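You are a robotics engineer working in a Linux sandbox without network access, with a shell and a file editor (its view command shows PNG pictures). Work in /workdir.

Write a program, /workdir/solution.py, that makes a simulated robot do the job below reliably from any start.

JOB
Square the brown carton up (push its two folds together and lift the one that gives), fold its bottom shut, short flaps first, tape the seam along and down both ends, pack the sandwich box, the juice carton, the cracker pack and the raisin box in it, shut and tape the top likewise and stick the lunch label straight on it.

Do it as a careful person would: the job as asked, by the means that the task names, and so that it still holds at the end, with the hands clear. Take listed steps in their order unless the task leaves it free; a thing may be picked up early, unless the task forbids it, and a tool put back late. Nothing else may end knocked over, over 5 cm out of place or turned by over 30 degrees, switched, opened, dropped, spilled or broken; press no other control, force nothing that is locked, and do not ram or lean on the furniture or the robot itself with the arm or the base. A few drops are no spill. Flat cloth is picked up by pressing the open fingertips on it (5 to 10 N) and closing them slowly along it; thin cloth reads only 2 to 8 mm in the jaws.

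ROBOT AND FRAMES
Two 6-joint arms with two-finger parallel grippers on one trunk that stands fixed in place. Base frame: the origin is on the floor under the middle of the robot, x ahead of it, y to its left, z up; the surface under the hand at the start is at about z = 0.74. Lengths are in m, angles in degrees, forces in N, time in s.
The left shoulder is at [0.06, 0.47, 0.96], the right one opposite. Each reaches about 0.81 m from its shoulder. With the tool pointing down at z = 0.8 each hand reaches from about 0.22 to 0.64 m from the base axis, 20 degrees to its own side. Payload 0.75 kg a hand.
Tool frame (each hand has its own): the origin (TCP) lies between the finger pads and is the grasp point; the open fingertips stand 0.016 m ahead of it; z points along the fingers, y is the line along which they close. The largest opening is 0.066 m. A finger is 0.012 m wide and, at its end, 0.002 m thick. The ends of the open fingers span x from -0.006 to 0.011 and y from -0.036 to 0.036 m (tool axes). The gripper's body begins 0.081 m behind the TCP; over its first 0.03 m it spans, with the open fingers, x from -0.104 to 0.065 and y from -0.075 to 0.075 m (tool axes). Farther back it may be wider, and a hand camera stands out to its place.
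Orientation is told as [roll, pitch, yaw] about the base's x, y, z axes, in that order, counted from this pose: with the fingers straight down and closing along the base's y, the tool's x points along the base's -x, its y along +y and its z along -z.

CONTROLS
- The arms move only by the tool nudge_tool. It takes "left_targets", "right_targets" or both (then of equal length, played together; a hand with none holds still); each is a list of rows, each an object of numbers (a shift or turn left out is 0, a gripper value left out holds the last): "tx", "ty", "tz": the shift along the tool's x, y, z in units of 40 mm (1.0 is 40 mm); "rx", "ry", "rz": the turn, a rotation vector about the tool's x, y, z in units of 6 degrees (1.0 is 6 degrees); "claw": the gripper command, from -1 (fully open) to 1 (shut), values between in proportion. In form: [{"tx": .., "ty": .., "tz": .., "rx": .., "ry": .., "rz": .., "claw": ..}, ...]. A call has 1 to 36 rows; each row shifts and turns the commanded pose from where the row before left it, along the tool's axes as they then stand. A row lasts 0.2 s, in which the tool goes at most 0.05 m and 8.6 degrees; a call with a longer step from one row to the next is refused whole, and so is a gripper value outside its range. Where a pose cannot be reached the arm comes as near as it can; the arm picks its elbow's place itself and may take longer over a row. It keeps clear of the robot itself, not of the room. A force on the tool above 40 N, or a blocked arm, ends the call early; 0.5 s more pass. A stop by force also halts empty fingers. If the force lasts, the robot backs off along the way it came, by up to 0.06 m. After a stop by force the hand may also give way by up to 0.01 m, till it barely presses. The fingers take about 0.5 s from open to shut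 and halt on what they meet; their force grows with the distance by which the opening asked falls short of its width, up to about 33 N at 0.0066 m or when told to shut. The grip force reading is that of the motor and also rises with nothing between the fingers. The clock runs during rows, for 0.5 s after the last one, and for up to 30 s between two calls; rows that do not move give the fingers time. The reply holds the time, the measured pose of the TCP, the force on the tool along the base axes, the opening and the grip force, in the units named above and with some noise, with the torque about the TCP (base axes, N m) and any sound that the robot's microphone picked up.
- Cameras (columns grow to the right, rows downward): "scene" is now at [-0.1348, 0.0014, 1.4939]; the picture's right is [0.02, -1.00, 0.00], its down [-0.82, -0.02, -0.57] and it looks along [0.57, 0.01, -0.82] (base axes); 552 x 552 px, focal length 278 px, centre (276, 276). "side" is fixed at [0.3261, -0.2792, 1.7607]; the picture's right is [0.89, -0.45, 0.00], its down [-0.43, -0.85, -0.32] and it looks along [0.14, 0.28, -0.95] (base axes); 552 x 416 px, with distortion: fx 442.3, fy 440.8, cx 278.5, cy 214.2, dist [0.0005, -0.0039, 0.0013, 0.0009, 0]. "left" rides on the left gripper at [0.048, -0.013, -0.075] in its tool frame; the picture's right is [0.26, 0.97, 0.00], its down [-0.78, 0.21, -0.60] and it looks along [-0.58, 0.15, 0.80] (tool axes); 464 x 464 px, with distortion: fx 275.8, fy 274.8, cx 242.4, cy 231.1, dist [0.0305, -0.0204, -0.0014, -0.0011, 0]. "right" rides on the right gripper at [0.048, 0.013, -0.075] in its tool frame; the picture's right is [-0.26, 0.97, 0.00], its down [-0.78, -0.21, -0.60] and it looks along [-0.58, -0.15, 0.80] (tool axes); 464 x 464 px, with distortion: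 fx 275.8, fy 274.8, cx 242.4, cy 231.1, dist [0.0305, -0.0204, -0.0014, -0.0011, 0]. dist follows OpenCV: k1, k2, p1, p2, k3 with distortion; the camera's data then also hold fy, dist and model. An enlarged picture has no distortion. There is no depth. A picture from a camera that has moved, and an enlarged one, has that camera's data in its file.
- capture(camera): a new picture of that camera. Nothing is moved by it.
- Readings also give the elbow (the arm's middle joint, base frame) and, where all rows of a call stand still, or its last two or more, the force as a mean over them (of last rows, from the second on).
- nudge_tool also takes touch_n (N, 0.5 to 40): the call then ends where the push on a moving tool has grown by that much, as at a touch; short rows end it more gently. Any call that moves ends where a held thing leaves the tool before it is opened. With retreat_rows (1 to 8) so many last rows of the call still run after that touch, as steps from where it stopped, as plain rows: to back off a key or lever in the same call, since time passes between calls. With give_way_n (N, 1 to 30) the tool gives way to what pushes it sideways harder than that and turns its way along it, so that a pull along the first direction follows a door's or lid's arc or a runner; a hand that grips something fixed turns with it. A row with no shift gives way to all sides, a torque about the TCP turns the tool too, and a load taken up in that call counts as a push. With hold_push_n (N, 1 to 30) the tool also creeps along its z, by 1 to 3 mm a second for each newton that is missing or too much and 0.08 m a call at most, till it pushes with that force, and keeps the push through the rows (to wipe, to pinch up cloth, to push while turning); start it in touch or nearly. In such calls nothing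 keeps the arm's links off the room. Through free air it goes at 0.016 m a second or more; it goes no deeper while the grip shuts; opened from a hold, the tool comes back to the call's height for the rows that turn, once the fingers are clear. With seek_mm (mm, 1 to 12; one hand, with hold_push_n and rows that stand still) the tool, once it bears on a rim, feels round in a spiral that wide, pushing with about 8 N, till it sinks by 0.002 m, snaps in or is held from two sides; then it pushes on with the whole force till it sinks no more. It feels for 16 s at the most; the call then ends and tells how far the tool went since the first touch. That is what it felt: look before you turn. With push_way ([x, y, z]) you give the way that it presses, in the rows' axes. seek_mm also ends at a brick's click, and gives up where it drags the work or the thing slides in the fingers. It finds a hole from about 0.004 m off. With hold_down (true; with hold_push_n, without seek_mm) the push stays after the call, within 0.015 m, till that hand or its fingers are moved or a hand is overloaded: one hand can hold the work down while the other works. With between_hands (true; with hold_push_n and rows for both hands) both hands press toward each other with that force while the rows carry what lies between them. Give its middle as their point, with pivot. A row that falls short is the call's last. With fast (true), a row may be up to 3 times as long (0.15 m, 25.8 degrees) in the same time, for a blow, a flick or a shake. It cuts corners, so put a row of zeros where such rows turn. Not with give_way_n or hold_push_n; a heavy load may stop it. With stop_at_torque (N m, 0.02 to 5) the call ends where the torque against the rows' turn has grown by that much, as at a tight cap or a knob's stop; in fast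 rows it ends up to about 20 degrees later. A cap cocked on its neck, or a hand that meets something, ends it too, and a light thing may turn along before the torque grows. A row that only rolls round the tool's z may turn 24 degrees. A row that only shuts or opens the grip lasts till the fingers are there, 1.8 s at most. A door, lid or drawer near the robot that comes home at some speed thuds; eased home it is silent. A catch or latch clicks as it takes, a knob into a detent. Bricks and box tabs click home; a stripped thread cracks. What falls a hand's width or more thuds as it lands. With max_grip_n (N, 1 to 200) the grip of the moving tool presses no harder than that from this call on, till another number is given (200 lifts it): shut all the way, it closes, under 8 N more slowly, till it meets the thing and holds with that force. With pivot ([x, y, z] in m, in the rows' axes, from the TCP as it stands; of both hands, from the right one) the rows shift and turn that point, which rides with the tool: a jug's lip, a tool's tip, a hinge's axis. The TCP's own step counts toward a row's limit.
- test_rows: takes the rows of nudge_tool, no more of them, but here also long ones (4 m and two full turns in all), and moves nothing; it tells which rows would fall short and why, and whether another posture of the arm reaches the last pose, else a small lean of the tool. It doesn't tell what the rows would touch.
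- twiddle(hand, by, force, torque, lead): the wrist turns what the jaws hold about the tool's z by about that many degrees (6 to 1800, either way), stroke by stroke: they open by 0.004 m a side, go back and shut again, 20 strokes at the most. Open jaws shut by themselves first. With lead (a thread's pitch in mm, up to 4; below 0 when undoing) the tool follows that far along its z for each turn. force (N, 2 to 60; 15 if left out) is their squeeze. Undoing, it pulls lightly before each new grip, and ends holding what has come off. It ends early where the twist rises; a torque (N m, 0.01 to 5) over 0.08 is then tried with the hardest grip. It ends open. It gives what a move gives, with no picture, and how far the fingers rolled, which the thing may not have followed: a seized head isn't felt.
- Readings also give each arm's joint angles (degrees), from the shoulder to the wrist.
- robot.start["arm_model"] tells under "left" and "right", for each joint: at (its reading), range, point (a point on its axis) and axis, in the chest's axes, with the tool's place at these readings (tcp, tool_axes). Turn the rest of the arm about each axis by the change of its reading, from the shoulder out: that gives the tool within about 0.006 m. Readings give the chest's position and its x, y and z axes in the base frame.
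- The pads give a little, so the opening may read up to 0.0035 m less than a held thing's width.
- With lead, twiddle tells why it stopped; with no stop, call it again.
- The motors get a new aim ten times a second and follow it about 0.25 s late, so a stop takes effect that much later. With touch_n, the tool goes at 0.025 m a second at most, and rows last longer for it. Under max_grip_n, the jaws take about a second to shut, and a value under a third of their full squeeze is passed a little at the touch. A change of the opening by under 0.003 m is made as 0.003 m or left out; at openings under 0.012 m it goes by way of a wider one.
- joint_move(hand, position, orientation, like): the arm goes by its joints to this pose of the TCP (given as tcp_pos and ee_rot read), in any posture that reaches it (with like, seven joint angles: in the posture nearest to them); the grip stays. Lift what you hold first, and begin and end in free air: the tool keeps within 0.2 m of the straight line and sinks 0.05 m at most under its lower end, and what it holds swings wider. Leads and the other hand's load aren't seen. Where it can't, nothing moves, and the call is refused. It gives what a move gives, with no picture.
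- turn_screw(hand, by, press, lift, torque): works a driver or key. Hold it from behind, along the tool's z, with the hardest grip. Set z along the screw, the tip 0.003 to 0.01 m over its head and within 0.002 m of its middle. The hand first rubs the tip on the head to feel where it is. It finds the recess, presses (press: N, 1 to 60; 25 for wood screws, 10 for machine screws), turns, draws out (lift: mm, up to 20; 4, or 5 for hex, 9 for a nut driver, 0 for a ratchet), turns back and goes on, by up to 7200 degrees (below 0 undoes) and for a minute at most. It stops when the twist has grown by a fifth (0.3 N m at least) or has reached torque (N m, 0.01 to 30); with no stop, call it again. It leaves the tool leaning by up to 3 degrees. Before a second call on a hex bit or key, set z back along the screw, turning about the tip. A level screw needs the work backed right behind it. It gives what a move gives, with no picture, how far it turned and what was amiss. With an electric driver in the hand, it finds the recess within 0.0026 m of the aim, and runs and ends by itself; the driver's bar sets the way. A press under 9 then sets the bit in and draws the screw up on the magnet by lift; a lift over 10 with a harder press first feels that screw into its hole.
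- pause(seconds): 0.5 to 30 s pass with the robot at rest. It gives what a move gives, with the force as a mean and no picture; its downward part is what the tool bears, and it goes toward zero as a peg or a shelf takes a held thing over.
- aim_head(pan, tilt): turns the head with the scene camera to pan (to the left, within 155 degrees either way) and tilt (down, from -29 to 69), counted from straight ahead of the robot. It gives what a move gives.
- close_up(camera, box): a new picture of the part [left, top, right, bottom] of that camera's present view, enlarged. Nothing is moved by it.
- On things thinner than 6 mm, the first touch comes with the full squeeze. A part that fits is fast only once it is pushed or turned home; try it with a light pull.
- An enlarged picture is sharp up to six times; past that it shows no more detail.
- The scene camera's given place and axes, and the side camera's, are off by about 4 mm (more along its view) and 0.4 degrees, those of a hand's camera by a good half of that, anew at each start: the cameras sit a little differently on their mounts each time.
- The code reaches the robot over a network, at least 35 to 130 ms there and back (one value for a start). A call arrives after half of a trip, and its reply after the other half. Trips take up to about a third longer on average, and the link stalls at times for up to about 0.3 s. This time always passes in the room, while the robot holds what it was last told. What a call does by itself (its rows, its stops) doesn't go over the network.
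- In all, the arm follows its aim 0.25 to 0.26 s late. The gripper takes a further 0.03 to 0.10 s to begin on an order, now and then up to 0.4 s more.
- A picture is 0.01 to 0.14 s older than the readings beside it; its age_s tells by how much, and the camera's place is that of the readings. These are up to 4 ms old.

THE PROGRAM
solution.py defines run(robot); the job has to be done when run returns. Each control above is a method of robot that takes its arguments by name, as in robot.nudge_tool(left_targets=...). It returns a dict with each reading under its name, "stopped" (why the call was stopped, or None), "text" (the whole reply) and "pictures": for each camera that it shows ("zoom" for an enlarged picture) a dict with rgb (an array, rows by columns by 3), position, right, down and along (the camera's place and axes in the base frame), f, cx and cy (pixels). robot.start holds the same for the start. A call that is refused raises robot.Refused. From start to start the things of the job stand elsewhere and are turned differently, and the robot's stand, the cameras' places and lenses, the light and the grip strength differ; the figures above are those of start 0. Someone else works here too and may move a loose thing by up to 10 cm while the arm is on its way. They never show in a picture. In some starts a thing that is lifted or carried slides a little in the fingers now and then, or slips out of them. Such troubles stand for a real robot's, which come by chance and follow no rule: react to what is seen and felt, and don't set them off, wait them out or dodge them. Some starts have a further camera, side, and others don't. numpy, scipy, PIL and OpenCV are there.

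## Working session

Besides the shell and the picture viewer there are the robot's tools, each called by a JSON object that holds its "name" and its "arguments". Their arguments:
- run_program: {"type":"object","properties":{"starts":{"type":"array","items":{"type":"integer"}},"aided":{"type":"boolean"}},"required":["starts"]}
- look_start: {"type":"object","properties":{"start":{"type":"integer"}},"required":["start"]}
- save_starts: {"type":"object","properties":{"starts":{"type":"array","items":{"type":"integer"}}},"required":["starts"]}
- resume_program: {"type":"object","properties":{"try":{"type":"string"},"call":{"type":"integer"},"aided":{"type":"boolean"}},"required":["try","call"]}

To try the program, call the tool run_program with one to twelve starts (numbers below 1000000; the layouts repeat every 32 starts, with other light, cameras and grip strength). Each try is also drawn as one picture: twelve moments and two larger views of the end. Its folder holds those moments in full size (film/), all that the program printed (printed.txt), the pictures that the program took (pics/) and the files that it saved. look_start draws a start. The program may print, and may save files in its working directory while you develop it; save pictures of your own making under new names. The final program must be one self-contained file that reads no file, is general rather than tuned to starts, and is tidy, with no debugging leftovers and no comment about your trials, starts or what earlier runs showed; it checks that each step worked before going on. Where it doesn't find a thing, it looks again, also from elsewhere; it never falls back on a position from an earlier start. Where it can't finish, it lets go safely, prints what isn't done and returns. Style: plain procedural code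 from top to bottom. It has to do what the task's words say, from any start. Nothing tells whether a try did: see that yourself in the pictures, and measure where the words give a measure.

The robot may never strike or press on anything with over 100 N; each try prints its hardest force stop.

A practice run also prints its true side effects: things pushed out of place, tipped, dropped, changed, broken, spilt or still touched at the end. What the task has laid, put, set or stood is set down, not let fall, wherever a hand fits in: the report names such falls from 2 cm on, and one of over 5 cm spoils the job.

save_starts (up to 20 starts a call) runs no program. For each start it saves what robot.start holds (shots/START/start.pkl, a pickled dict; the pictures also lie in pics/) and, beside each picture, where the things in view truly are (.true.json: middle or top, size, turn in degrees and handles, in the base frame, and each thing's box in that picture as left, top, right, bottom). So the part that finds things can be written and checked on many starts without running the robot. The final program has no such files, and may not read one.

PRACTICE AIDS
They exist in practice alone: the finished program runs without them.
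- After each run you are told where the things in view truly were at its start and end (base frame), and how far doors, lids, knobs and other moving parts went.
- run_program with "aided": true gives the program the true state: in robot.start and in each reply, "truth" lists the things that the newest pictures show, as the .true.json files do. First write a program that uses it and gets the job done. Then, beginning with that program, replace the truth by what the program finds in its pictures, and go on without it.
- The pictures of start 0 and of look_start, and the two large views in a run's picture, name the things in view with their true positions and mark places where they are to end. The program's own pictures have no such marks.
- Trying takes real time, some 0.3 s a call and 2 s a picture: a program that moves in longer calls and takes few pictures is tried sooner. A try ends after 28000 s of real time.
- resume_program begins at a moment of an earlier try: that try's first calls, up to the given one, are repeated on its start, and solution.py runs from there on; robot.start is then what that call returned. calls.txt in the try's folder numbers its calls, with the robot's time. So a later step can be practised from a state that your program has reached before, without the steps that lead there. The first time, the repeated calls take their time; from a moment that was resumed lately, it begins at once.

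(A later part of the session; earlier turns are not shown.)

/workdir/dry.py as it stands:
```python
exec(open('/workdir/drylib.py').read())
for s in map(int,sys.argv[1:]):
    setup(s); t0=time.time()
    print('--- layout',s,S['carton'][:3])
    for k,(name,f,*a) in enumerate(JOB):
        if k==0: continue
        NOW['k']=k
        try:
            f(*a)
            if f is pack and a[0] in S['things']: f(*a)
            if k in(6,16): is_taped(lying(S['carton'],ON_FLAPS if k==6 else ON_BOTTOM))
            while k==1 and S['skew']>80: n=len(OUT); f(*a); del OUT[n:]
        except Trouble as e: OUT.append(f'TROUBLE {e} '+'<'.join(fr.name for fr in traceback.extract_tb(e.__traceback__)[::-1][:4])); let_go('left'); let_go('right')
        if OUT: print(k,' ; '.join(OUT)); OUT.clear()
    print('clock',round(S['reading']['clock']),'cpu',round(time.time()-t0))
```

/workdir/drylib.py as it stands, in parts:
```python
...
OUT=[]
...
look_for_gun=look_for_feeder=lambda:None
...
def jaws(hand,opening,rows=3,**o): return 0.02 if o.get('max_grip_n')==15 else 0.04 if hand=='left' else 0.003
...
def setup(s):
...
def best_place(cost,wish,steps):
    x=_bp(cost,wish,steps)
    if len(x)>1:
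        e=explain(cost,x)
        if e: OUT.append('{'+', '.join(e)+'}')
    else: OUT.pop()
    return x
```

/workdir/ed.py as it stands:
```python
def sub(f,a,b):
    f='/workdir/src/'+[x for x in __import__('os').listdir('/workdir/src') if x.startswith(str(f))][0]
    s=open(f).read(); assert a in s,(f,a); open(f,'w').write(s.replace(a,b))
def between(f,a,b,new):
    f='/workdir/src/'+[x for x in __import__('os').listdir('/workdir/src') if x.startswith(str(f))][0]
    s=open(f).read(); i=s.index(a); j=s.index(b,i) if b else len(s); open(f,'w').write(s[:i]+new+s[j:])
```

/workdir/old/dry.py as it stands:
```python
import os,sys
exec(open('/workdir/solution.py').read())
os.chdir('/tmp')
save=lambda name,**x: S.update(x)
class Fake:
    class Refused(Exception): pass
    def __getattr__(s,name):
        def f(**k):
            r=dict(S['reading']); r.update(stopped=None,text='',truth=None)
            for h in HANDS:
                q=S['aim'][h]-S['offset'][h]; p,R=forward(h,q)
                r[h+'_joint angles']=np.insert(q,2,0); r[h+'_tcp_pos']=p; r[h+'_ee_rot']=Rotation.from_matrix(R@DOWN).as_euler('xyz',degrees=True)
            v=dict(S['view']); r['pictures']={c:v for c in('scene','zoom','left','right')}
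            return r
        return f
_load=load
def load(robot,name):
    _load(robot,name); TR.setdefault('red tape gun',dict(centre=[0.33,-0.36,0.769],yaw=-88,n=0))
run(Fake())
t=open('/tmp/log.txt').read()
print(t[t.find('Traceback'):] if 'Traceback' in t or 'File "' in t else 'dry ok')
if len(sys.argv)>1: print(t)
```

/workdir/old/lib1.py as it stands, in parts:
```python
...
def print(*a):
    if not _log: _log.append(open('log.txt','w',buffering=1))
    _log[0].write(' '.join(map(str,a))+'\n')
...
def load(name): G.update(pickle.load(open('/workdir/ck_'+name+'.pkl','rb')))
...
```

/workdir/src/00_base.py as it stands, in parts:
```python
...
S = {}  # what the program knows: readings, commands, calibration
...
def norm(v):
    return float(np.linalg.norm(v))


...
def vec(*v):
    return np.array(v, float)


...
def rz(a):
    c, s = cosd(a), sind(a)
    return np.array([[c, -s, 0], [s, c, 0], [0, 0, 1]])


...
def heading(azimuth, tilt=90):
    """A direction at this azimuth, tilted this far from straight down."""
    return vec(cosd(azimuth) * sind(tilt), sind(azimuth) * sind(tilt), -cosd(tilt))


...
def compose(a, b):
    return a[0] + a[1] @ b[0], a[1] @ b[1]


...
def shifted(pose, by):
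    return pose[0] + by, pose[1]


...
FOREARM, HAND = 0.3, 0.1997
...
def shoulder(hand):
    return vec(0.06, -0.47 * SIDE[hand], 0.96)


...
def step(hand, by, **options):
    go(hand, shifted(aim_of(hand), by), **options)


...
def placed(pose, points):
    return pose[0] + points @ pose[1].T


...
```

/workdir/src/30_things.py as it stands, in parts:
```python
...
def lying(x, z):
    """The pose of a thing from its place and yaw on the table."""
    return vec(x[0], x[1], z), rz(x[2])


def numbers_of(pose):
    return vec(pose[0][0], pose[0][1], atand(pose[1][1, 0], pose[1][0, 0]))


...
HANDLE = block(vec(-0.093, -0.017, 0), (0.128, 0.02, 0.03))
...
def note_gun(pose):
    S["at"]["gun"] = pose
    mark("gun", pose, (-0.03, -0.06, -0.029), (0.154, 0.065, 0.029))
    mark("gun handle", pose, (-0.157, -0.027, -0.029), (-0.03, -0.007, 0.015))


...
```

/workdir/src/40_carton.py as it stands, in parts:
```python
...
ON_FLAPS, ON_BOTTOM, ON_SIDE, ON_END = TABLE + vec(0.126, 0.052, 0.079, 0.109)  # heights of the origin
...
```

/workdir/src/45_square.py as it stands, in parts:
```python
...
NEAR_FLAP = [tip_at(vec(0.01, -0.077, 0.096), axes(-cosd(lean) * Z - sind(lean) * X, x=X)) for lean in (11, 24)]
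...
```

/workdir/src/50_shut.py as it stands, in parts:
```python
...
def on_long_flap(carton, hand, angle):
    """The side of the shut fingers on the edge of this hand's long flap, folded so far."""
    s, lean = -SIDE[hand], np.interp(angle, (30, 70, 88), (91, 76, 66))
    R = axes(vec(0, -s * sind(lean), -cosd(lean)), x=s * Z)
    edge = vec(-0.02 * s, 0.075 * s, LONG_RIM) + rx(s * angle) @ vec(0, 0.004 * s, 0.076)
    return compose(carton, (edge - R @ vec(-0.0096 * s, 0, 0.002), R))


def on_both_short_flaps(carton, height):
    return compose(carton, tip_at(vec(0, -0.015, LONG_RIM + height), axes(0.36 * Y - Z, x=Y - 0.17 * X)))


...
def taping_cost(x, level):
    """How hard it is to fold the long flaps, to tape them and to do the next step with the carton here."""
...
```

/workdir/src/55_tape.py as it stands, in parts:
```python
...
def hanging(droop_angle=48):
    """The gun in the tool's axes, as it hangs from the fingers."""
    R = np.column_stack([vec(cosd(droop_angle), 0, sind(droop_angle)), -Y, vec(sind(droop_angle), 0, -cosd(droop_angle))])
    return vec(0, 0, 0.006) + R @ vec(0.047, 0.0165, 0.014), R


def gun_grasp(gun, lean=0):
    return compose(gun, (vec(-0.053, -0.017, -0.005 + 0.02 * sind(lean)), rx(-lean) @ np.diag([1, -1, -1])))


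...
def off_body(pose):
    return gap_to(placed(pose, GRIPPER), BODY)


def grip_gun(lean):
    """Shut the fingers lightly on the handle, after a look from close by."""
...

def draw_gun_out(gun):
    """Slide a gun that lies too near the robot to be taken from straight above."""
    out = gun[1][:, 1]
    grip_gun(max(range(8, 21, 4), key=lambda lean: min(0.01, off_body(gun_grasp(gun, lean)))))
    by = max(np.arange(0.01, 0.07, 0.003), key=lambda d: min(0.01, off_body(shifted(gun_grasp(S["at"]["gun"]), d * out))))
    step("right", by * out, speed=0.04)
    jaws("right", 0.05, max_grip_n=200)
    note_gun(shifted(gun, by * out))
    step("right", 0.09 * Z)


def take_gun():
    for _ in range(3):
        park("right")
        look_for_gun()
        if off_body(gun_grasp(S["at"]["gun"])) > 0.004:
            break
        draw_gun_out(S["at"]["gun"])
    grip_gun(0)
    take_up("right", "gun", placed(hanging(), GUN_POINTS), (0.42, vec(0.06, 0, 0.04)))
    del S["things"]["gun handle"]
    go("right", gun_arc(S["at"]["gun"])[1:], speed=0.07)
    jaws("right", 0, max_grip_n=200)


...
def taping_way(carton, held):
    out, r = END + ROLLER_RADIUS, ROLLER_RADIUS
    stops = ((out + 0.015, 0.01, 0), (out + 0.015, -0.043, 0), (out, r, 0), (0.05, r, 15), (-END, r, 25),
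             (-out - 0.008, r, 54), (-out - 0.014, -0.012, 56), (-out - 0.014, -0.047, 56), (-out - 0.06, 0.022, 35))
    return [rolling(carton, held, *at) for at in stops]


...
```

```bash
cd /workdir && cat src/60_pack.py; cat dev.py; cat fin.py
```

```text
# ------------------------------------------------------------------ packing

# Per pack: its place along and across the carton and the height it rests at; how far from its middle it is held;
# the lean of the fingers on it, and its own tilt lengthwise and sideways as it is set down.
STOWAGE = {"sandwich box": (0.056, -0.002, 0.008, 0.045, 20, 8, 20), "juice carton": (-0.056, -0.003, 0.008, 0.042, 24, 8, -20),
           "cracker pack": (0, -0.008, 0.008, 0.034, 24, 8, 0), "raisin box": (0, -0.03, 0.036, 0.017, 24, 4, 0)}


def pack_grasp(name, offset, lean, tilt=0):
    """The tool in the axes of a pack whose y runs along it."""
    height = max(0, PACKS[name][1][2] / 2 - 0.014)
    return tip_at(vec(0, -offset, height), ry(tilt) @ axes(-cosd(lean) * Z - sind(lean) * Y, x=Y))


def stowing_way(carton, name):
    along, across, rest, offset, lean, tilt, roll = STOWAGE[name]
    corners, way = (CORNERS - 0.5) * PACKS[name][1][[1, 0, 2]], []
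    for out, leaned, height in ((0.5, 0.5, 0.198), (0.5, 0.5, rest + 0.1), (0.9, 1, rest + 0.04), (1, 1, rest + 0.012), (1, 1, rest)):
        R = ry(-roll * leaned) @ rx(-tilt)
        middle = vec(along * out, across, TABLE - ON_BOTTOM + height - (corners @ R[2]).min())
        way.append(compose(carton, compose((middle, R), pack_grasp(name, offset, lean))))
    return way


def easiest_grasp(name, pose, kinds=None):
    """The effort, and the tool in the pack's axes, of the best of these kinds of grasp, or of those fit for stowing it."""
    def effort(grasp):
        tool = compose(pose, grasp)
        room = crowding(placed(tool, GRIPPER), 0.004, (name, "tray"))
        awkward = norm(rotvec(tool[1].T @ axes(0.4 * X - Z, x=-X))) / 100 + 8 * abs(grasp[1][2, 1])
        return strain("left", [shifted(tool, 0.06 * Z), tool], (*PACKS, "tray")) + room + awkward

    kinds = kinds or [(*STOWAGE[name][3:5], tilt) for tilt in ((0, -15, 15) if name == "raisin box" else (0,))]
    grasp = min((compose((0 * Z, rz(yaw)), pack_grasp(name, *kind)) for yaw in (90, -90) for kind in kinds), key=effort)
    return effort(grasp), grasp


def look_for_pack(name):
    last = S["at"][name][0]

    def find(cam):
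        return find_pack(cam, name, last, 0.03) or find_pack(cam, name, last, 0.14) or find_pack(cam, name, vec(0.38, 0.2), 0.34)

    note_pack(name, seek(name, find, "left", last, 0.2))
    return S["at"][name]


def take_pack(name, grasp):
    sides, pose = PACKS[name][1], S["at"][name]
    tool = compose(pose, grasp)
    approach("left", [shifted(tool, 0.06 * Z), tool], grip=0.066)
    go("left", shifted(tool, 0.03 * Z), speed=0.07)
    cam = hand_picture("left")
    weights, solid = pack_weights(cam, name, pose[0]), block(0 * X, sides)
    near = settle(cam, [(weights, solid)], pose)
    note("pack", (near[0] - pose[0]) * 1000, numbers_of(near)[2] - numbers_of(pose)[2], share(cam, weights, placed(near, solid)))
    if norm(near[0] - pose[0]) > 0.025 or share(cam, weights, placed(near, solid)) < 0.25:
        raise Trouble(f"the {name} has been moved")
    tool = compose(near, grasp)
    go("left", shifted(tool, 0.025 * Z), grip=min(sides[1] + 0.018, 0.066), speed=0.05)
    go("left", tool, speed=0.06)
    width = jaws("left", 0, 4)
    note("width", width)
    if not sides[2] - 0.006 < width < sides[1] + 0.005:
        raise Trouble(f"the fingers have missed the {name}")
    take_up("left", name, placed(inverse(grasp), lattice(-sides / 2, sides / 2)))
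    step("left", 0.03 * Z, speed=0.05)
    step("left", 0.05 * Z)


def bring_nearer(name):
    """Take a pack that lies awkwardly in whatever way is easiest, and set it down on a free place."""
    sides, offset = PACKS[name][1], STOWAGE[name][3]
    grasp = easiest_grasp(name, S["at"][name], [(s * offset / 2, lean) for s in (-1, 0, 1) for lean in (5, 20, 35, 50)])[1]

    def cost(x):
        pose, ground = lying(x, TABLE + sides[2] / 2), footprint(x, sides[:2] / 2)
        room = crowding(ground, 0.02, (name,)) + lack(ground[:, 0].min() - S["edge"], 0.03) + lack(S["left edge"] - ground[:, 1].max(), 0)
        return 4 * room + strain("left", [compose(pose, grasp)], (name,)) + easiest_grasp(name, pose)[0]

    spots = [vec(x, y, yaw) for x in (0.3, 0.37, 0.44, 0.51) for y in (0.12, 0.2, 0.28, 0.36, 0.44) for yaw in range(0, 360, 45)]
    pose = lying(best_place(cost, min(spots, key=cost), (0.02, 0.02, 10)), TABLE + sides[2] / 2)
    take_pack(name, grasp)
    tool = compose(pose, grasp)
    approach("left", [shifted(tool, 0.07 * Z), tool])
    go("left", tool, speed=0.06)
    jaws("left", 0.066)
    let_go("left")
    note_pack(name, pose)
    step("left", 0.07 * Z)


def share_inside(cam, carton, name):
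    """How much of the pack's colour shows in the open carton, against the size of the pack's top."""
    length, breadth, _ = PACKS[name][1]
    inside = placed(carton, block(-0.01 * Z, (0.2, 0.14, 0.06)))
    return under(cam, colour(cam, PACKS[name][0]), inside)[0] / under(cam, colour(cam, "red"), placed(carton, block(0 * Z, (breadth, length, 0))))[1]


def pack(name):
    carton = see_standing("upright", 75)
    if S["holding"] != name:
        inside = share_inside(head_picture(carton[0], 0.16), carton, name)
        note("inside", name, inside)
        if inside > S["without"].setdefault(name, inside) + 0.1 and name not in S["things"]:
            return True
        effort, grasp = easiest_grasp(name, look_for_pack(name))
        note("grasps", effort)
        if effort > 20:
            return bring_nearer(name)
        take_pack(name, grasp)
    way = stowing_way(carton, name)
    approach("left", way)
    confirm_carton()
    go("left", way[1:3], speed=0.08)
    go("left", way[3:], speed=0.04)
    watch("stowed")
    st("left")
    jaws("left", width_of("left") + 0.01)
    let_go("left")
    go("left", [shifted(way[3], 0.01 * Z), way[2], way[1], shifted(way[1], 0.07 * Z)], speed=0.08)


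# ---------------------------------------------------------------- labelling

LABEL_ACROSS = -0.02


def on_label(along, across, height, pitch):
    return tip_at(vec(along, across, height), axes(cosd(pitch) * X - sind(pitch) * Z, x=Y))


def labelling_way(carton):
    """The label's free end is set down first, and then the hand sinks till that end lies flat."""
    stops = ((-0.016, 0.105, 33), (-0.016, 0.075, 33), (-0.022, 0.067, 34), (-0.03, 0.052, 35), (-0.036, 0.039, 36), (-0.038, 0.028, 36))
    return [compose(carton, on_label(along, LABEL_ACROSS, LID + height, pitch)) for along, height, pitch in stops]


def take_label():
    look_for_feeder()
    label = S["at"]["label"]
    a, grasp = label[1][:, 0], compose(label, on_label(-0.046, 0, 0, 33))
    approach("right", [shifted(grasp, 0.05 * Z - 0.03 * a), grasp], grip=0.036)
    go("right", shifted(grasp, 0.02 * Z - 0.03 * a), speed=0.06)
    cam = hand_picture("right")
    near = settle(cam, label_parts(cam), label)
    note("label", (near[0] - label[0]) * 1000, numbers_of(near)[2] - numbers_of(label)[2], share(cam, colour(cam, "green"), placed(near, LABEL_BAND)))
    if norm(near[0] - label[0]) > 0.02 or share(cam, colour(cam, "green"), placed(near, LABEL_BAND)) < 0.3:
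        raise Trouble("the label has been moved")
    grasp = compose((near[0], label[1]), on_label(-0.046, 0, 0, 33))
    go("right", [shifted(grasp, -0.025 * a), grasp], speed=0.04)
    jaws("right", 0, 4)
    take_up("right", "label", lattice((-0.038, -0.06, 0.016), (0.038, 0.06, 0.12)))
    go("right", [shifted(grasp, 0.02 * Z), shifted(grasp, 0.05 * Z - 0.01 * a)], speed=0.03)
    step("right", 0.09 * Z - 0.03 * a, speed=0.05)
    watch("peeled")


def lay_label(carton):
    """A left fingertip presses the middle of the free end on, so that the held end can be drawn off the finger."""
    u, way = carton[1][:, 0], labelling_way(carton)
    down = compose(carton, tip_at(vec(0.04, LABEL_ACROSS - 0.002, LID + 0.003), axes(heading(-85, 50), x=Z)))
    above = shifted(down, 0.04 * Z)
    approach("right", way)
    confirm_carton()
    go("right", way[1], speed=0.04)
    let_go("right")
    go("right", way[2:], speed=0.03)
    approach("left", [above, down], grip=0)
    go("left", down, speed=0.04)
    go("left", down, push=-8 * Z, least=3)
    watch("laid")
    jaws("right", 0.012)
    step("right", -0.03 * u - 0.008 * Z, speed=0.03)
    watch("laid")
    go("left", above, push=0 * Z)
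    step("right", 0.05 * Z - 0.02 * u)


def rub_label(label):
    """Smooth the label down with the open fingertips, from its middle to either end."""
    for opening in (0.052, 0.018):
        for end in (-0.052, 0.052):
            way = [compose(label, tip_at(vec(along, 0, height), axes(sind(28) * X - cosd(28) * Z, x=-X)))
                   for along, height in ((0, 0.03), (0, 0.003), (end, 0.003), (end, 0.03))]
            approach("right", way, grip=opening)
            go("right", way[1], speed=0.05)
            go("right", way[1], push=-8 * Z, least=2)
            go("right", way[2], speed=0.04)
            go("right", way[3], push=0 * Z)
    S["done"].append("rubbing")


def stick_label():
    carton = see_standing("upright", -60)
    top = carton[0] + LID * Z
    label = find_label(head_picture(top, 0.15), top, 0.12, S["carton"][2] + np.arange(-30, 31, 15))
    if label is None:
        if not turn_for_taping("upright", 10):
            return False
        if S["holding"] != "label":
            take_label()
        return lay_label(standing())
    note("label at", numbers_of(compose(inverse(carton), label)), lab())
    if "rubbing" not in S["done"]:
        return rub_label(label)
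    if abs(numbers_of(compose(inverse(carton), label))[2]) > 6:
        S["doubts"].append("the label is not quite straight")
    return True


# ---- development helpers
import pickle, json, time, traceback, warnings, os
warnings.filterwarnings('ignore')
np.set_printoptions(precision=3, suppress=True, linewidth=200)
class Abort(Exception): pass
TIMING=False; PATIENCE=100
_log=[]; TR={}; RESUME=None; UNTIL=None; WATCH=('down','laid')
def note(*a):
    if not _log: _log.append(open('log.txt','w',buffering=1))
    _log[0].write(f"[{S.get('n',0)}] "+' '.join(f'{v:.3f}' if isinstance(v,(float,np.floating)) else str(v) for v in a)+'\n')
_call=call
def call(name,**k):
    S['n']=S.get('n',0)+1
    t0=time.time(); c0=S['reading'].get('clock',0)
    try: r=_call(name,**k)
    except Trouble:
        if time.time()-t0>200: note('SLOW broken',name); raise Abort()
        raise
    dt,ds=time.time()-t0,r.get('clock',c0)-c0
    if TIMING: note('   ',name,f'real {dt:.1f} sim {ds:.1f}')
    if dt>45 and dt>20*ds:
        note('SLOW',name,round(dt),round(ds,1)); S['slow']=S.get('slow',0)+dt
        if S['slow']>PATIENCE: raise Abort()
    _truth(r)
    if r.get('stopped'): note('STOP',r['stopped'][:130])
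    for line in r.get('text','').split('\n'):
        if 'out of reach' in line or 'sound' in line or 'heard' in line or 'microphone' in line: note(line[:150])
    if name in('nudge_tool','pause','joint_move'): S.setdefault('rec',[]).append((S['n'],dict(S['sent']),dict(S['aim']),{k:v for k,v in r.items() if k not in('text','pictures','truth')}))
    for c,p in (r.get('pictures') or {}).items():
        if name in('close_up','capture'): S.setdefault('pics',{})[S['n']]=(dict({k:v for k,v in p.items() if k!='rgb'},cam=c),r.get('truth'),{h:read_joints(h) for h in HANDS})
    return r
def _truth(r):
    t=r.get('truth')
    if t:
        for x in (t['things'] if isinstance(t,dict) else t): TR[x['name'].replace('brown carton ','')]=dict(x,n=S.get('n',0))
def st(*hs):
    for h in hs or HANDS:
        p,R=pose_of(h); a=aim_of(h)
        note(f" {h[0]} p{p.round(3)} d{((p-a[0])*1000).round(1)} a{norm(rotvec(R.T@a[1])):.1f} F{force_on(h)} w{width_of(h)} q{np.round(read_joints(h)).astype(int)}")
def tr():
    if 'brown carton' not in TR: return ''
    c=TR['brown carton']; n=max(x['n'] for x in TR.values())
    s=' '.join(f"{''.join(w[0] for w in k.split())}={t['now']:.0f}" for k,t in sorted(TR.items()) if 'now' in t and t['n']>=n and abs(t['now'])>0.9 and k not in('back wall',))
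    m=(vec(*c['centre'])+TR['back wall']['centre'])/2 if 'back wall' in TR else vec(*c['centre'])
    return f"| m{m} y{c.get('yaw')} t{c.get('tilt')} {s}"
def watch(tag):
    if WATCH is True or tag in WATCH:
        head_picture(vec(*S['carton'][:2],0.84),0.22); note(' ',tag,tr(),'F',force_on('left').round(),force_on('right').round())
def seen(cam,fits):
    fits=sorted(fits,key=lambda f:-f[0]); l,stance,x=fits[0]; rival=[round(l-f[0]) for f in fits if f[1]!=stance][:1]
    note('seen',stance,x[:2],x[2:].round().astype(int),round(mismatch(cam,carton_shape(stance,x)),2),*rival,tr())
def gun_truth(t,Rguess):
    c=vec(*t['centre']); d=unit(vec(*t['handles'][0])-c); zg=Rguess[:,2]; zg=unit(zg-d*(zg@d)); d0=unit(vec(-0.093,-0.017,0))
    return c,np.column_stack([d,np.cross(zg,d),zg])@np.column_stack([d0,np.cross(Z,d0),Z]).T
def wg(tag):
    if not(WATCH is True or tag in WATCH): return
    head_picture(vec(*S['carton'][:2],0.9),0.3); t=TR['red tape gun']; tool=pose_of('right'); g=gun_truth(t,tool[1]@hanging()[1]); h=compose(inverse(tool),g)
    f=TR['brown carton']; R=rz(wrap(f['yaw']+28,180)-28); m=vec(*f['centre']); m=m+R[:,1]*0.077*np.sign((vec(*S['carton'][:2],0)-m)@R[:,1]); gc=compose(inverse((m+LID*Z,R)),g)
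    note(f" {tag} roller {(placed(gc,ROLLER)*1000).round()} lean {atand(gc[1][0,0],-gc[1][2,0]):.0f} skew {np.degrees(np.arcsin(gc[1][1,0])):.0f} al {atand(h[1][2,0],h[1][0,0]):.0f} side {np.degrees(np.arcsin(h[1][1,0])):.0f} F {(force_on('right')@R).round()} m {m[:2]}")
def seen_gun(pose):
    g=TR.get('red tape gun')
    if g: note('  gun err',((pose[0]-g['centre'])*1000).round(),'tilt',g['tilt'],round(90-np.degrees(np.arccos(abs(pose[1][2,0])))))
_see_to=see_to
def see_to(f,*a):
    k=S['job']=S.get('job',-1)+1
    if UNTIL is not None and k>=UNTIL: raise Trouble('until')
    pickle.dump(({n:v for n,v in S.items() if n not in('robot','rec','pics')},TR),open(f'ck{k}.pkl','wb'))
    note(f"== {k} {f.__name__} {' '.join(v for v in a if isinstance(v,str))} t={S['reading'].get('clock',0):.0f} cpu={time.process_time():.0f}")
    _see_to(f,*a)
_begin=begin
def begin(robot):
    _begin(robot)
    if RESUME:
        s,t=pickle.load(open(f'/workdir/runs/{RESUME[0]}/ck{RESUME[1]}.pkl','rb')); S.update(s); S.setdefault('without',{}); S.setdefault('done',[]); S.setdefault('doubts',[]); TR.update(t); S['job']-=1
        del JOB[:RESUME[1]]
_run=run
def run(robot):
    try: _run(robot)
    except Abort: note('abort')
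    except Exception: note(traceback.format_exc()[-900:])
    note(f"== end t={S['reading'].get('clock',0):.0f} cpu={time.process_time():.0f}")
    pickle.dump((S.get('rec'),S.get('pics'),(S['head'],S['offset'],S['mount'])),open('rec.pkl','wb'))
_withdraw=withdraw
def withdraw():
    if UNTIL is None or S['job']<UNTIL: _withdraw()
def lab():
    t=TR.get('lunch label'); f=TR['brown carton']; R=rz(wrap(f['yaw']+28,180)-28); m=vec(*f['centre']); m=m+R[:,1]*0.077*np.sign((vec(*S['carton'][:2],0)-m)@R[:,1])
    return f"label {(((vec(*t['centre'])-m)@R)*1000).round()} yaw {wrap(t['yaw']+90-f['yaw'],180)} {t.get('tilt')} {t.get('foot_top_z')} n{t['n']}" if t else ''
_watch=watch
def watch(tag):
    _watch(tag)
    if tag=='laid': note(lab())
import glob,re,ast
src=''.join(open(f).read() for f in sorted(glob.glob('/workdir/src/[0-8]*.py')))
out=''.join(l for l in src.splitlines(True) if not re.match(r'\s*(note|watch|wg|st|seen)\(',l))
open('/workdir/solution.py','w').write(out)
tree=ast.parse(out); names=[n.id for n in ast.walk(tree) if isinstance(n,ast.Name) and isinstance(n.ctx,ast.Load)]
import builtins
top={n.name for n in tree.body if isinstance(n,(ast.FunctionDef,ast.ClassDef))}|{t.id for n in tree.body if isinstance(n,ast.Assign) for t in ast.walk(n) if isinstance(t,ast.Name) and isinstance(t.ctx,ast.Store)}
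print('unused top:',[t for t in top if t not in names])
for f in tree.body:
    if isinstance(f,ast.FunctionDef):
        st={n.id for n in ast.walk(f) if isinstance(n,ast.Name) and isinstance(n.ctx,ast.Store)}|{a.arg for n in ast.walk(f) if isinstance(n,ast.arguments) for a in n.args+[x for x in (n.vararg,n.kwarg) if x]}|{n.name for n in ast.walk(f) if isinstance(n,(ast.FunctionDef,ast.ExceptHandler)) and n is not f}
        ld={n.id for n in ast.walk(f) if isinstance(n,ast.Name) and isinstance(n.ctx,ast.Load)}
        if st-ld-{'_',None}: print('unused in',f.name,st-ld-{'_',None})
        u=ld-st-top-set(dir(builtins))-{'np','cv2','suppress','Rotation','map_coordinates'}
        if u: print('undefined in',f.name,u)

print(len(out.splitlines()),'lines; long:',[i+1 for i,l in enumerate(out.splitlines()) if len(l)>150])
```

```bash
cd /workdir && python3 dry.py 23 12 2>&1 | cut -c1-330; ls shots; ls runs | tail -20
```

```text
--- layout 23 [  0.501   0.11  -80.   ]
1 [  0.325   0.1   -88.5     0.14 ] 23.94 ; { gun handle 11, l tray 3, l ease -1} ; [-0.011 -0.004] 4.65 ; { tray 9,  gun handle 2,  gun handle 4,  gun handle 6} ; hold l [-0.02, -50.0, 12.0] 0 ; hold r [0.0, 25.0, 36.0] 6
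2 [  0.365   0.04  -90.   ] 0.0
4 [  0.375  -0.035 -28.   ] 690.5 ; { gun handle -6, r stretch 7}
5 [  0.375  -0.035 -28.   ] 690.5 ; { gun handle -6, r stretch 7}
6 [  0.375  -0.035 -28.   ] 690.5 ; { gun handle -6, r stretch 7} ; <right gap -0.015 ends 0.112 -0.015> ; <right gap -0.000 ends 0.082 0.013>
7 [  0.42   0.01 -10.  ] 0.01
8 [   0.355    0.05  -102.   ] 3.32 ; {l stretch 11, l stretch 13}
9 0.8
10 0.8
11 0.8
12 0.8
14 [  0.355   0.01  -22.   ] 30.93 ; { gun handle 5, r stretch 16, r stretch 19}
15 [  0.355   0.01  -22.   ] 30.93 ; { gun handle 5, r stretch 16, r stretch 19}
16 [  0.355   0.01  -22.   ] 30.93 ; { gun handle 5, r stretch 16, r stretch 19} ; <right gap 0.006 ends 0.082 0.013>
17 [  0.355   0.01  -22.   ] 30.93 ; { gun handle 5, r stretch 16, r stretch 19}
clock 761 cpu 27
--- layout 12 [  0.433   0.017 -92.   ]
1 [  0.36    0.06  -93.      0.125] 43.66 ; { gun handle 5, l tray 7} ; [-0.019  0.011] 26.63 ; { gun handle -5,  gun handle -4,  gun handle -5,  gun handle -4,  tray 13,  gun handle -0,  tray 10,  gun handle 2,  tray 8,  gun handle 4} ; hold l [-0.02, -50.0, 12.0] 0 ; hold r [-0.02, 50.0, 12.0] 0
2 [  0.365   0.06  -79.5  ] 0.31
4 [  0.33  -0.03 -23.5 ] 13.68 ; {r body 5, r stretch 22}
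5 [  0.33  -0.03 -23.5 ] 13.68 ; {r body 5, r stretch 22}
6 [  0.33  -0.03 -23.5 ] 13.68 ; {r body 5, r stretch 22} ; <right gap 0.005 ends 0.082 0.013>
7 [ 0.425  0.08  -4.   ] 0.63
8 [   0.32    0.02 -111.  ] 1.81
9 0.4
10 0.4
11 0.4
12 0.4
14 [  0.345  -0.035 -29.5  ] 10.91 ; {r stretch 29,  back 5}
15 [  0.345  -0.035 -29.5  ] 10.91 ; {r stretch 29,  back 5}
16 [  0.345  -0.035 -29.5  ] 10.91 ; {r stretch 29,  back 5}
17 [  0.345  -0.035 -29.5  ] 10.91 ; {r stretch 29,  back 5}
clock 737 cpu 28
0
1
10
11
12
13
14
15
16
17
18
19
2
20
21
22
23
24
25
26
27
3
4
5
6
7
8
9
081_start23
081_start24
081_start25
081_start26
081_start27
083_start23
083_start25
084_start25
085_start25
086_start25
087_start25
088_start25
089_start25
090_start25
091_start25
092_start25
093_start25
094_start25
095_start25
096_start25
```

```bash
cd /workdir && cat > _e.py <<'EOF'
from ed import *
between('55','def draw_gun_out(gun):','def take_gun():','''def slide_gun(by):
    """Slide the gun over the table; the fingers lean where it lies too near the robot to be taken from straight above."""
    grip_gun(max(range(0, 21, 4), key=lambda lean: min(0.01, off_body(gun_grasp(S["at"]["gun"], lean)))))
    step("right", by, speed=0.04)
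    jaws("right", 0.05, max_grip_n=200)
    note_gun(shifted(S["at"]["gun"], by))
    step("right", 0.09 * Z)


''')
sub('55','''        if off_body(gun_grasp(S["at"]["gun"])) > 0.004:
            break
        draw_gun_out(S["at"]["gun"])
''','''        grasp, out = gun_grasp(S["at"]["gun"]), S["at"]["gun"][1][:, 1]
        if off_body(grasp) > 0.004:
            break
        slide_gun(out * max(np.arange(0.01, 0.07, 0.003), key=lambda d: min(0.01, off_body(shifted(grasp, d * out)))))
''')
sub('45','''    look_for_gun()
    here =''','''    look_for_gun()
    if "gun aside" not in S["done"] and placed(S["at"]["gun"], HANDLE)[..., 1].max() > -0.14:  # its handle lies in the way
        slide_gun(0.04 * S["at"]["gun"][1][:, 0])
        S["done"].append("gun aside")
        return False
    here =''')
EOF
cat ed.py; python3 _e.py; sed -n '/def slide_gun/,/def gun_in_hand/p' src/55_tape.py
python3 - <<'EOF'
exec(open('/workdir/drylib.py').read())
for s in range(28):
    setup(s); g=S['at']['gun']; print(s, numbers_of(g), 'end', placed(g,HANDLE)[0][:,1].max().round(3), 'offbody', round(off_body(gun_grasp(g)),3), 'feeder', numbers_of(S['at']['label']), 'carton', S['carton'])
EOF
```

```text
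def sub(f,a,b):
    f='/workdir/src/'+[x for x in __import__('os').listdir('/workdir/src') if x.startswith(str(f))][0]
    s=open(f).read(); assert a in s,(f,a); open(f,'w').write(s.replace(a,b))
def between(f,a,b,new):
    f='/workdir/src/'+[x for x in __import__('os').listdir('/workdir/src') if x.startswith(str(f))][0]
    s=open(f).read(); i=s.index(a); j=s.index(b,i) if b else len(s); open(f,'w').write(s[:i]+new+s[j:])
def slide_gun(by):
    """Slide the gun over the table; the fingers lean where it lies too near the robot to be taken from straight above."""
    grip_gun(max(range(0, 21, 4), key=lambda lean: min(0.01, off_body(gun_grasp(S["at"]["gun"], lean)))))
    step("right", by, speed=0.04)
    jaws("right", 0.05, max_grip_n=200)
    note_gun(shifted(S["at"]["gun"], by))
    step("right", 0.09 * Z)


def take_gun():
    for _ in range(3):
        park("right")
        look_for_gun()
        grasp, out = gun_grasp(S["at"]["gun"]), S["at"]["gun"][1][:, 1]
        if off_body(grasp) > 0.004:
            break
        slide_gun(out * max(np.arange(0.01, 0.07, 0.003), key=lambda d: min(0.01, off_body(shifted(grasp, d * out)))))
    grip_gun(0)
    take_up("right", "gun", placed(hanging(), GUN_POINTS), (0.42, vec(0.06, 0, 0.04)))
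    del S["things"]["gun handle"]
    go("right", gun_arc(S["at"]["gun"])[1:], speed=0.07)
    jaws("right", 0, max_grip_n=200)


def gun_in_hand():
0 [  0.372  -0.45  -80.   ] end -0.297 offbody 0.078 feeder [  0.543  -0.368 -12.   ] carton [   0.434   -0.154 -106.   ]
1 [  0.301  -0.322 -93.   ] end -0.164 offbody 0.02 feeder [ 0.447 -0.247 -5.   ] carton [  0.419   0.016 -73.   ]
2 [  0.267  -0.415 -79.   ] end -0.262 offbody -0.008 feeder [ 0.412 -0.322  3.   ] carton [   0.301   -0.058 -100.   ]
3 [  0.284  -0.297 -92.   ] end -0.139 offbody 0.004 feeder [  0.444  -0.21  -19.   ] carton [  0.398   0.064 -83.   ]
4 [   0.314   -0.306 -103.   ] end -0.147 offbody 0.041 feeder [ 0.497 -0.257 31.   ] carton [  0.457   0.013 -88.   ]
5 [  0.263  -0.446 -92.   ] end -0.288 offbody 0.001 feeder [ 0.438 -0.364 -7.   ] carton [   0.299   -0.122 -115.   ]
6 [  0.406  -0.473 -80.   ] end -0.32 offbody 0.112 feeder [ 0.558 -0.363 -8.   ] carton [   0.442   -0.128 -111.   ]
7 [  0.293  -0.439 -91.   ] end -0.282 offbody 0.011 feeder [ 0.47  -0.383 16.   ] carton [  0.423  -0.091 -67.   ]
8 [  0.363  -0.413 -81.   ] end -0.259 offbody 0.07 feeder [ 0.522 -0.372 18.   ] carton [   0.438   -0.045 -108.   ]
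9 [  0.393  -0.402 -88.   ] end -0.245 offbody 0.108 feeder [ 0.54  -0.328  0.   ] carton [   0.412   -0.095 -103.   ]
10 [  0.435  -0.459 -89.   ] end -0.302 offbody 0.151 feeder [ 0.612 -0.365  5.   ] carton [  0.52   -0.127 -73.   ]
11 [  0.253  -0.418 -91.   ] end -0.261 offbody -0.008 feeder [ 0.43  -0.331 24.   ] carton [   0.293   -0.047 -114.   ]
12 [  0.315  -0.28  -92.   ] end -0.122 offbody 0.033 feeder [ 0.448 -0.251 -6.   ] carton [  0.433   0.017 -92.   ]
13 [  0.33  -0.36 -88.  ] end -0.203 offbody 0.045 feeder [ 0.506 -0.289  6.   ] carton [  0.448   0.014 -79.   ]
14 [  0.258  -0.474 -93.   ] end -0.316 offbody -0.003 feeder [ 0.409 -0.391 22.   ] carton [   0.358   -0.109 -112.   ]
15 [  0.408  -0.331 -92.   ] end -0.173 offbody 0.126 feeder [ 0.565 -0.333 13.   ] carton [  0.492  -0.013 -95.   ]
16 [  0.33  -0.36 -88.  ] end -0.203 offbody 0.045 feeder [ 0.496 -0.302  5.   ] carton [  0.452  -0.019 -86.   ]
17 [  0.33  -0.36 -88.  ] end -0.203 offbody 0.045 feeder [ 0.51  -0.329 -1.   ] carton [  0.456  -0.055 -91.   ]
18 [  0.33  -0.36 -88.  ] end -0.203 offbody 0.045 feeder [ 0.517 -0.26  -7.   ] carton [  0.418   0.    -87.   ]
19 [  0.33  -0.36 -88.  ] end -0.203 offbody 0.045 feeder [ 0.596 -0.382 19.   ] carton [  0.511  -0.092 -98.   ]
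20 [  0.33  -0.36 -88.  ] end -0.203 offbody 0.045 feeder [  0.521  -0.388 -17.   ] carton [  0.44   -0.095 -77.   ]
21 [  0.33  -0.36 -88.  ] end -0.203 offbody 0.045 feeder [  0.525  -0.311 -25.   ] carton [   0.44    -0.039 -107.   ]
22 [  0.33  -0.36 -88.  ] end -0.203 offbody 0.045 feeder [  0.515  -0.301 -31.   ] carton [  0.432  -0.021 -97.   ]
23 [   0.363   -0.249 -101.   ] end -0.09 offbody 0.088 feeder [ 0.544 -0.273 -6.   ] carton [  0.501   0.11  -80.   ]
24 [  0.33  -0.36 -88.  ] end -0.203 offbody 0.045 feeder [ 0.502 -0.318 16.   ] carton [  0.441   0.026 -93.   ]
25 [  0.33  -0.36 -88.  ] end -0.203 offbody 0.045 feeder [  0.437  -0.301 -31.   ] carton [   0.34    -0.043 -123.   ]
26 [  0.33  -0.36 -88.  ] end -0.203 offbody 0.045 feeder [ 0.56  -0.268 -9.   ] carton [   0.461   -0.048 -118.   ]
27 [  0.33  -0.36 -88.  ] end -0.203 offbody 0.045 feeder [ 0.51  -0.264  1.   ] carton [  0.482   0.006 -89.   ]
```

```bash
cd /workdir && sed -i 's/HANDLE)\[..., 1\].max() > -0.14:/HANDLE)[..., 1].max() > -0.13:/' src/45_square.py && sed -i "s/while k==1 and S\['skew'\]>80: n=len(OUT); f(\*a); del OUT\[n:\]/while k==1 and S['skew']>80: n=len(OUT); d='drag' in S['done']; f(*a); d and OUT.__delitem__(slice(n,None))/" dry.py && (python3 dry.py 23 2>&1 | cut -c1-330 > _a.txt & python3 dry.py 12 2>&1 | cut -c1-330 > _b.txt; wait; cat _a.txt _b.txt)
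```

```text
--- layout 23 [  0.501   0.11  -80.   ]
1 [  0.34   0.08 -93.     0.14] 0.69 ; [-0.004 -0.015] 1.3 ; hold l [-0.02, -50.0, 12.0] 0 ; hold r [-0.02, 25.0, 36.0] 2
2 [  0.365   0.    -90.   ] 0.0
4 [  0.37  -0.04 -28.  ] 98.0 ; { gun handle 2, r stretch 12}
5 [  0.37  -0.04 -28.  ] 98.0 ; { gun handle 2, r stretch 12}
6 [  0.37  -0.04 -28.  ] 98.0 ; { gun handle 2, r stretch 12} ; <right gap -0.005 ends 0.112 -0.005> ; <right gap 0.001 ends 0.082 0.013>
7 [  0.42   0.   -10.  ] 0.06
8 [   0.355    0.05  -102.   ] 3.32 ; {l stretch 11, l stretch 13}
9 0.8
10 0.8
11 0.8
12 0.8
14 [  0.355  -0.02  -23.5  ] 3.18 ; {r stretch 37}
clock 770 cpu 28
--- layout 12 [  0.433   0.017 -92.   ]
1 [  0.365   0.04  -93.      0.12 ] 0.78 ; [-0.004  0.004] 0.14 ; hold l [-0.02, -50.0, 12.0] 0 ; hold r [-0.02, 50.0, 12.0] 0
2 [   0.345   -0.01  -106.5  ] 0.23
4 [  0.335  -0.05  -25.   ] 5.81 ; {r stretch 32}
7 [ 0.425  0.08  -4.   ] 0.63
8 [   0.32    0.02 -111.  ] 1.81
9 0.4
10 0.4
11 0.4
12 0.4
14 [  0.335  -0.07  -34.   ] 10.84 ; {r stretch 32,   6}
15 [  0.335  -0.07  -34.   ] 10.84 ; {r stretch 32,   6}
16 [  0.335  -0.07  -34.   ] 10.84 ; {r stretch 32,   6}
17 [  0.335  -0.07  -34.   ] 10.84 ; {r stretch 32,   6}
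clock 743 cpu 21
```

```bash
cd /workdir && cat > _t.py <<'EOF'
exec(open('/workdir/drylib.py').read())
setup(23); S['edge']=0.28
g0=S['at']['gun']
for name,g in (('nose4',shifted(g0,0.04*g0[1][:,0])),('diag',shifted(g0,0.043*heading(-120))),('diag+turn15',(g0[0]+0.04*heading(-115),g0[1]@rz(15))),('turn22',(g0[0]+0.04*heading(-101),g0[1]@rz(22))),('nose8',shifted(g0,0.08*g0[1][:,0]))):
    note_gun(g)
    for level in (ON_FLAPS,ON_BOTTOM):
        best_place(lambda x: taping_cost(x, level), vec(max(0.355, S["edge"] + 0.06), -0.05, -28), (0.02, 0.02, 6))
    print(name,OUT); OUT.clear()
x=vec(0.37,-0.04,-28); carton=lying(x,ON_FLAPS)
def stretch(poses): return [round(norm(p-HAND*R[:,2]-shoulder('right')),3) for p,R in poses]
print(stretch([on_long_flap(carton,'right',a) for a in (0,45,88)]),stretch([compose(carton,NEAR_FLAP[0])]),stretch([on_both_short_flaps(carton,z) for z in (0.1,0)]),stretch(taping_way(carton,hanging())))
EOF
python3 _t.py; python3 -c "
import json;t=json.load(open('/workdir/shots/23/pics/000_scene.true.json')) if __import__('os').path.exists('/workdir/shots/23/pics/000_scene.true.json') else None
print(t and [(x['name'],x.get('centre'),x.get('size')) for x in (t['things'] if isinstance(t,dict) else t) if 'carton' not in x['name']])"; grep -n "edge" runs/083_start23/log.txt | head -3; ls runs/083_start23 | head
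```

```text
nose4 ['[  0.37  -0.04 -28.  ] 98.0', '{ gun handle 2, r stretch 12}', '[  0.355  -0.02  -23.5  ] 3.18', '{r stretch 37}']
diag ['[  0.37  -0.04 -28.  ] 36.08', '{ gun handle 5, r stretch 12}', '[  0.35  -0.02 -23.5 ] 2.13']
diag+turn15 ['[  0.365  -0.045 -28.   ] 12.85', '{r stretch 16}', '[  0.375  -0.045 -28.   ] 0.39']
turn22 ['[  0.365  -0.055 -28.   ] 8.87', '{r stretch 23}', '[  0.37  -0.05 -28.  ] 0.0']
nose8 ['[  0.36  -0.06 -28.  ] 5.58', '{r stretch 28}', '[  0.365  -0.05  -28.   ] 0.0']
[0.264, 0.317, 0.362] [0.512] [0.513, 0.471] [0.562, 0.535, 0.557, 0.511, 0.52, 0.547, 0.544, 0.534, 0.563]
[('sandwich box', [0.342, 0.429, 0.764], [0.125, 0.052, 0.04]), ('cracker pack', [0.491, 0.41, 0.758], [0.1, 0.045, 0.028]), ('raisin box', [0.561, 0.401, 0.755], [0.062, 0.042, 0.022]), ('lunch label', [0.544, -0.273, 0.815], [0.076, 0.114, 0.0]), ('lunch tray', [0.449, 0.415, 0.745], [0.17, 0.3, 0.01]), ('red tape gun', [0.363, -0.249, 0.769], [0.307, 0.125, 0.058])]
calls.txt
ck0.pkl
ck1.pkl
film
film.png
log.txt
pics
printed.txt
rec.pkl
solution.py
```

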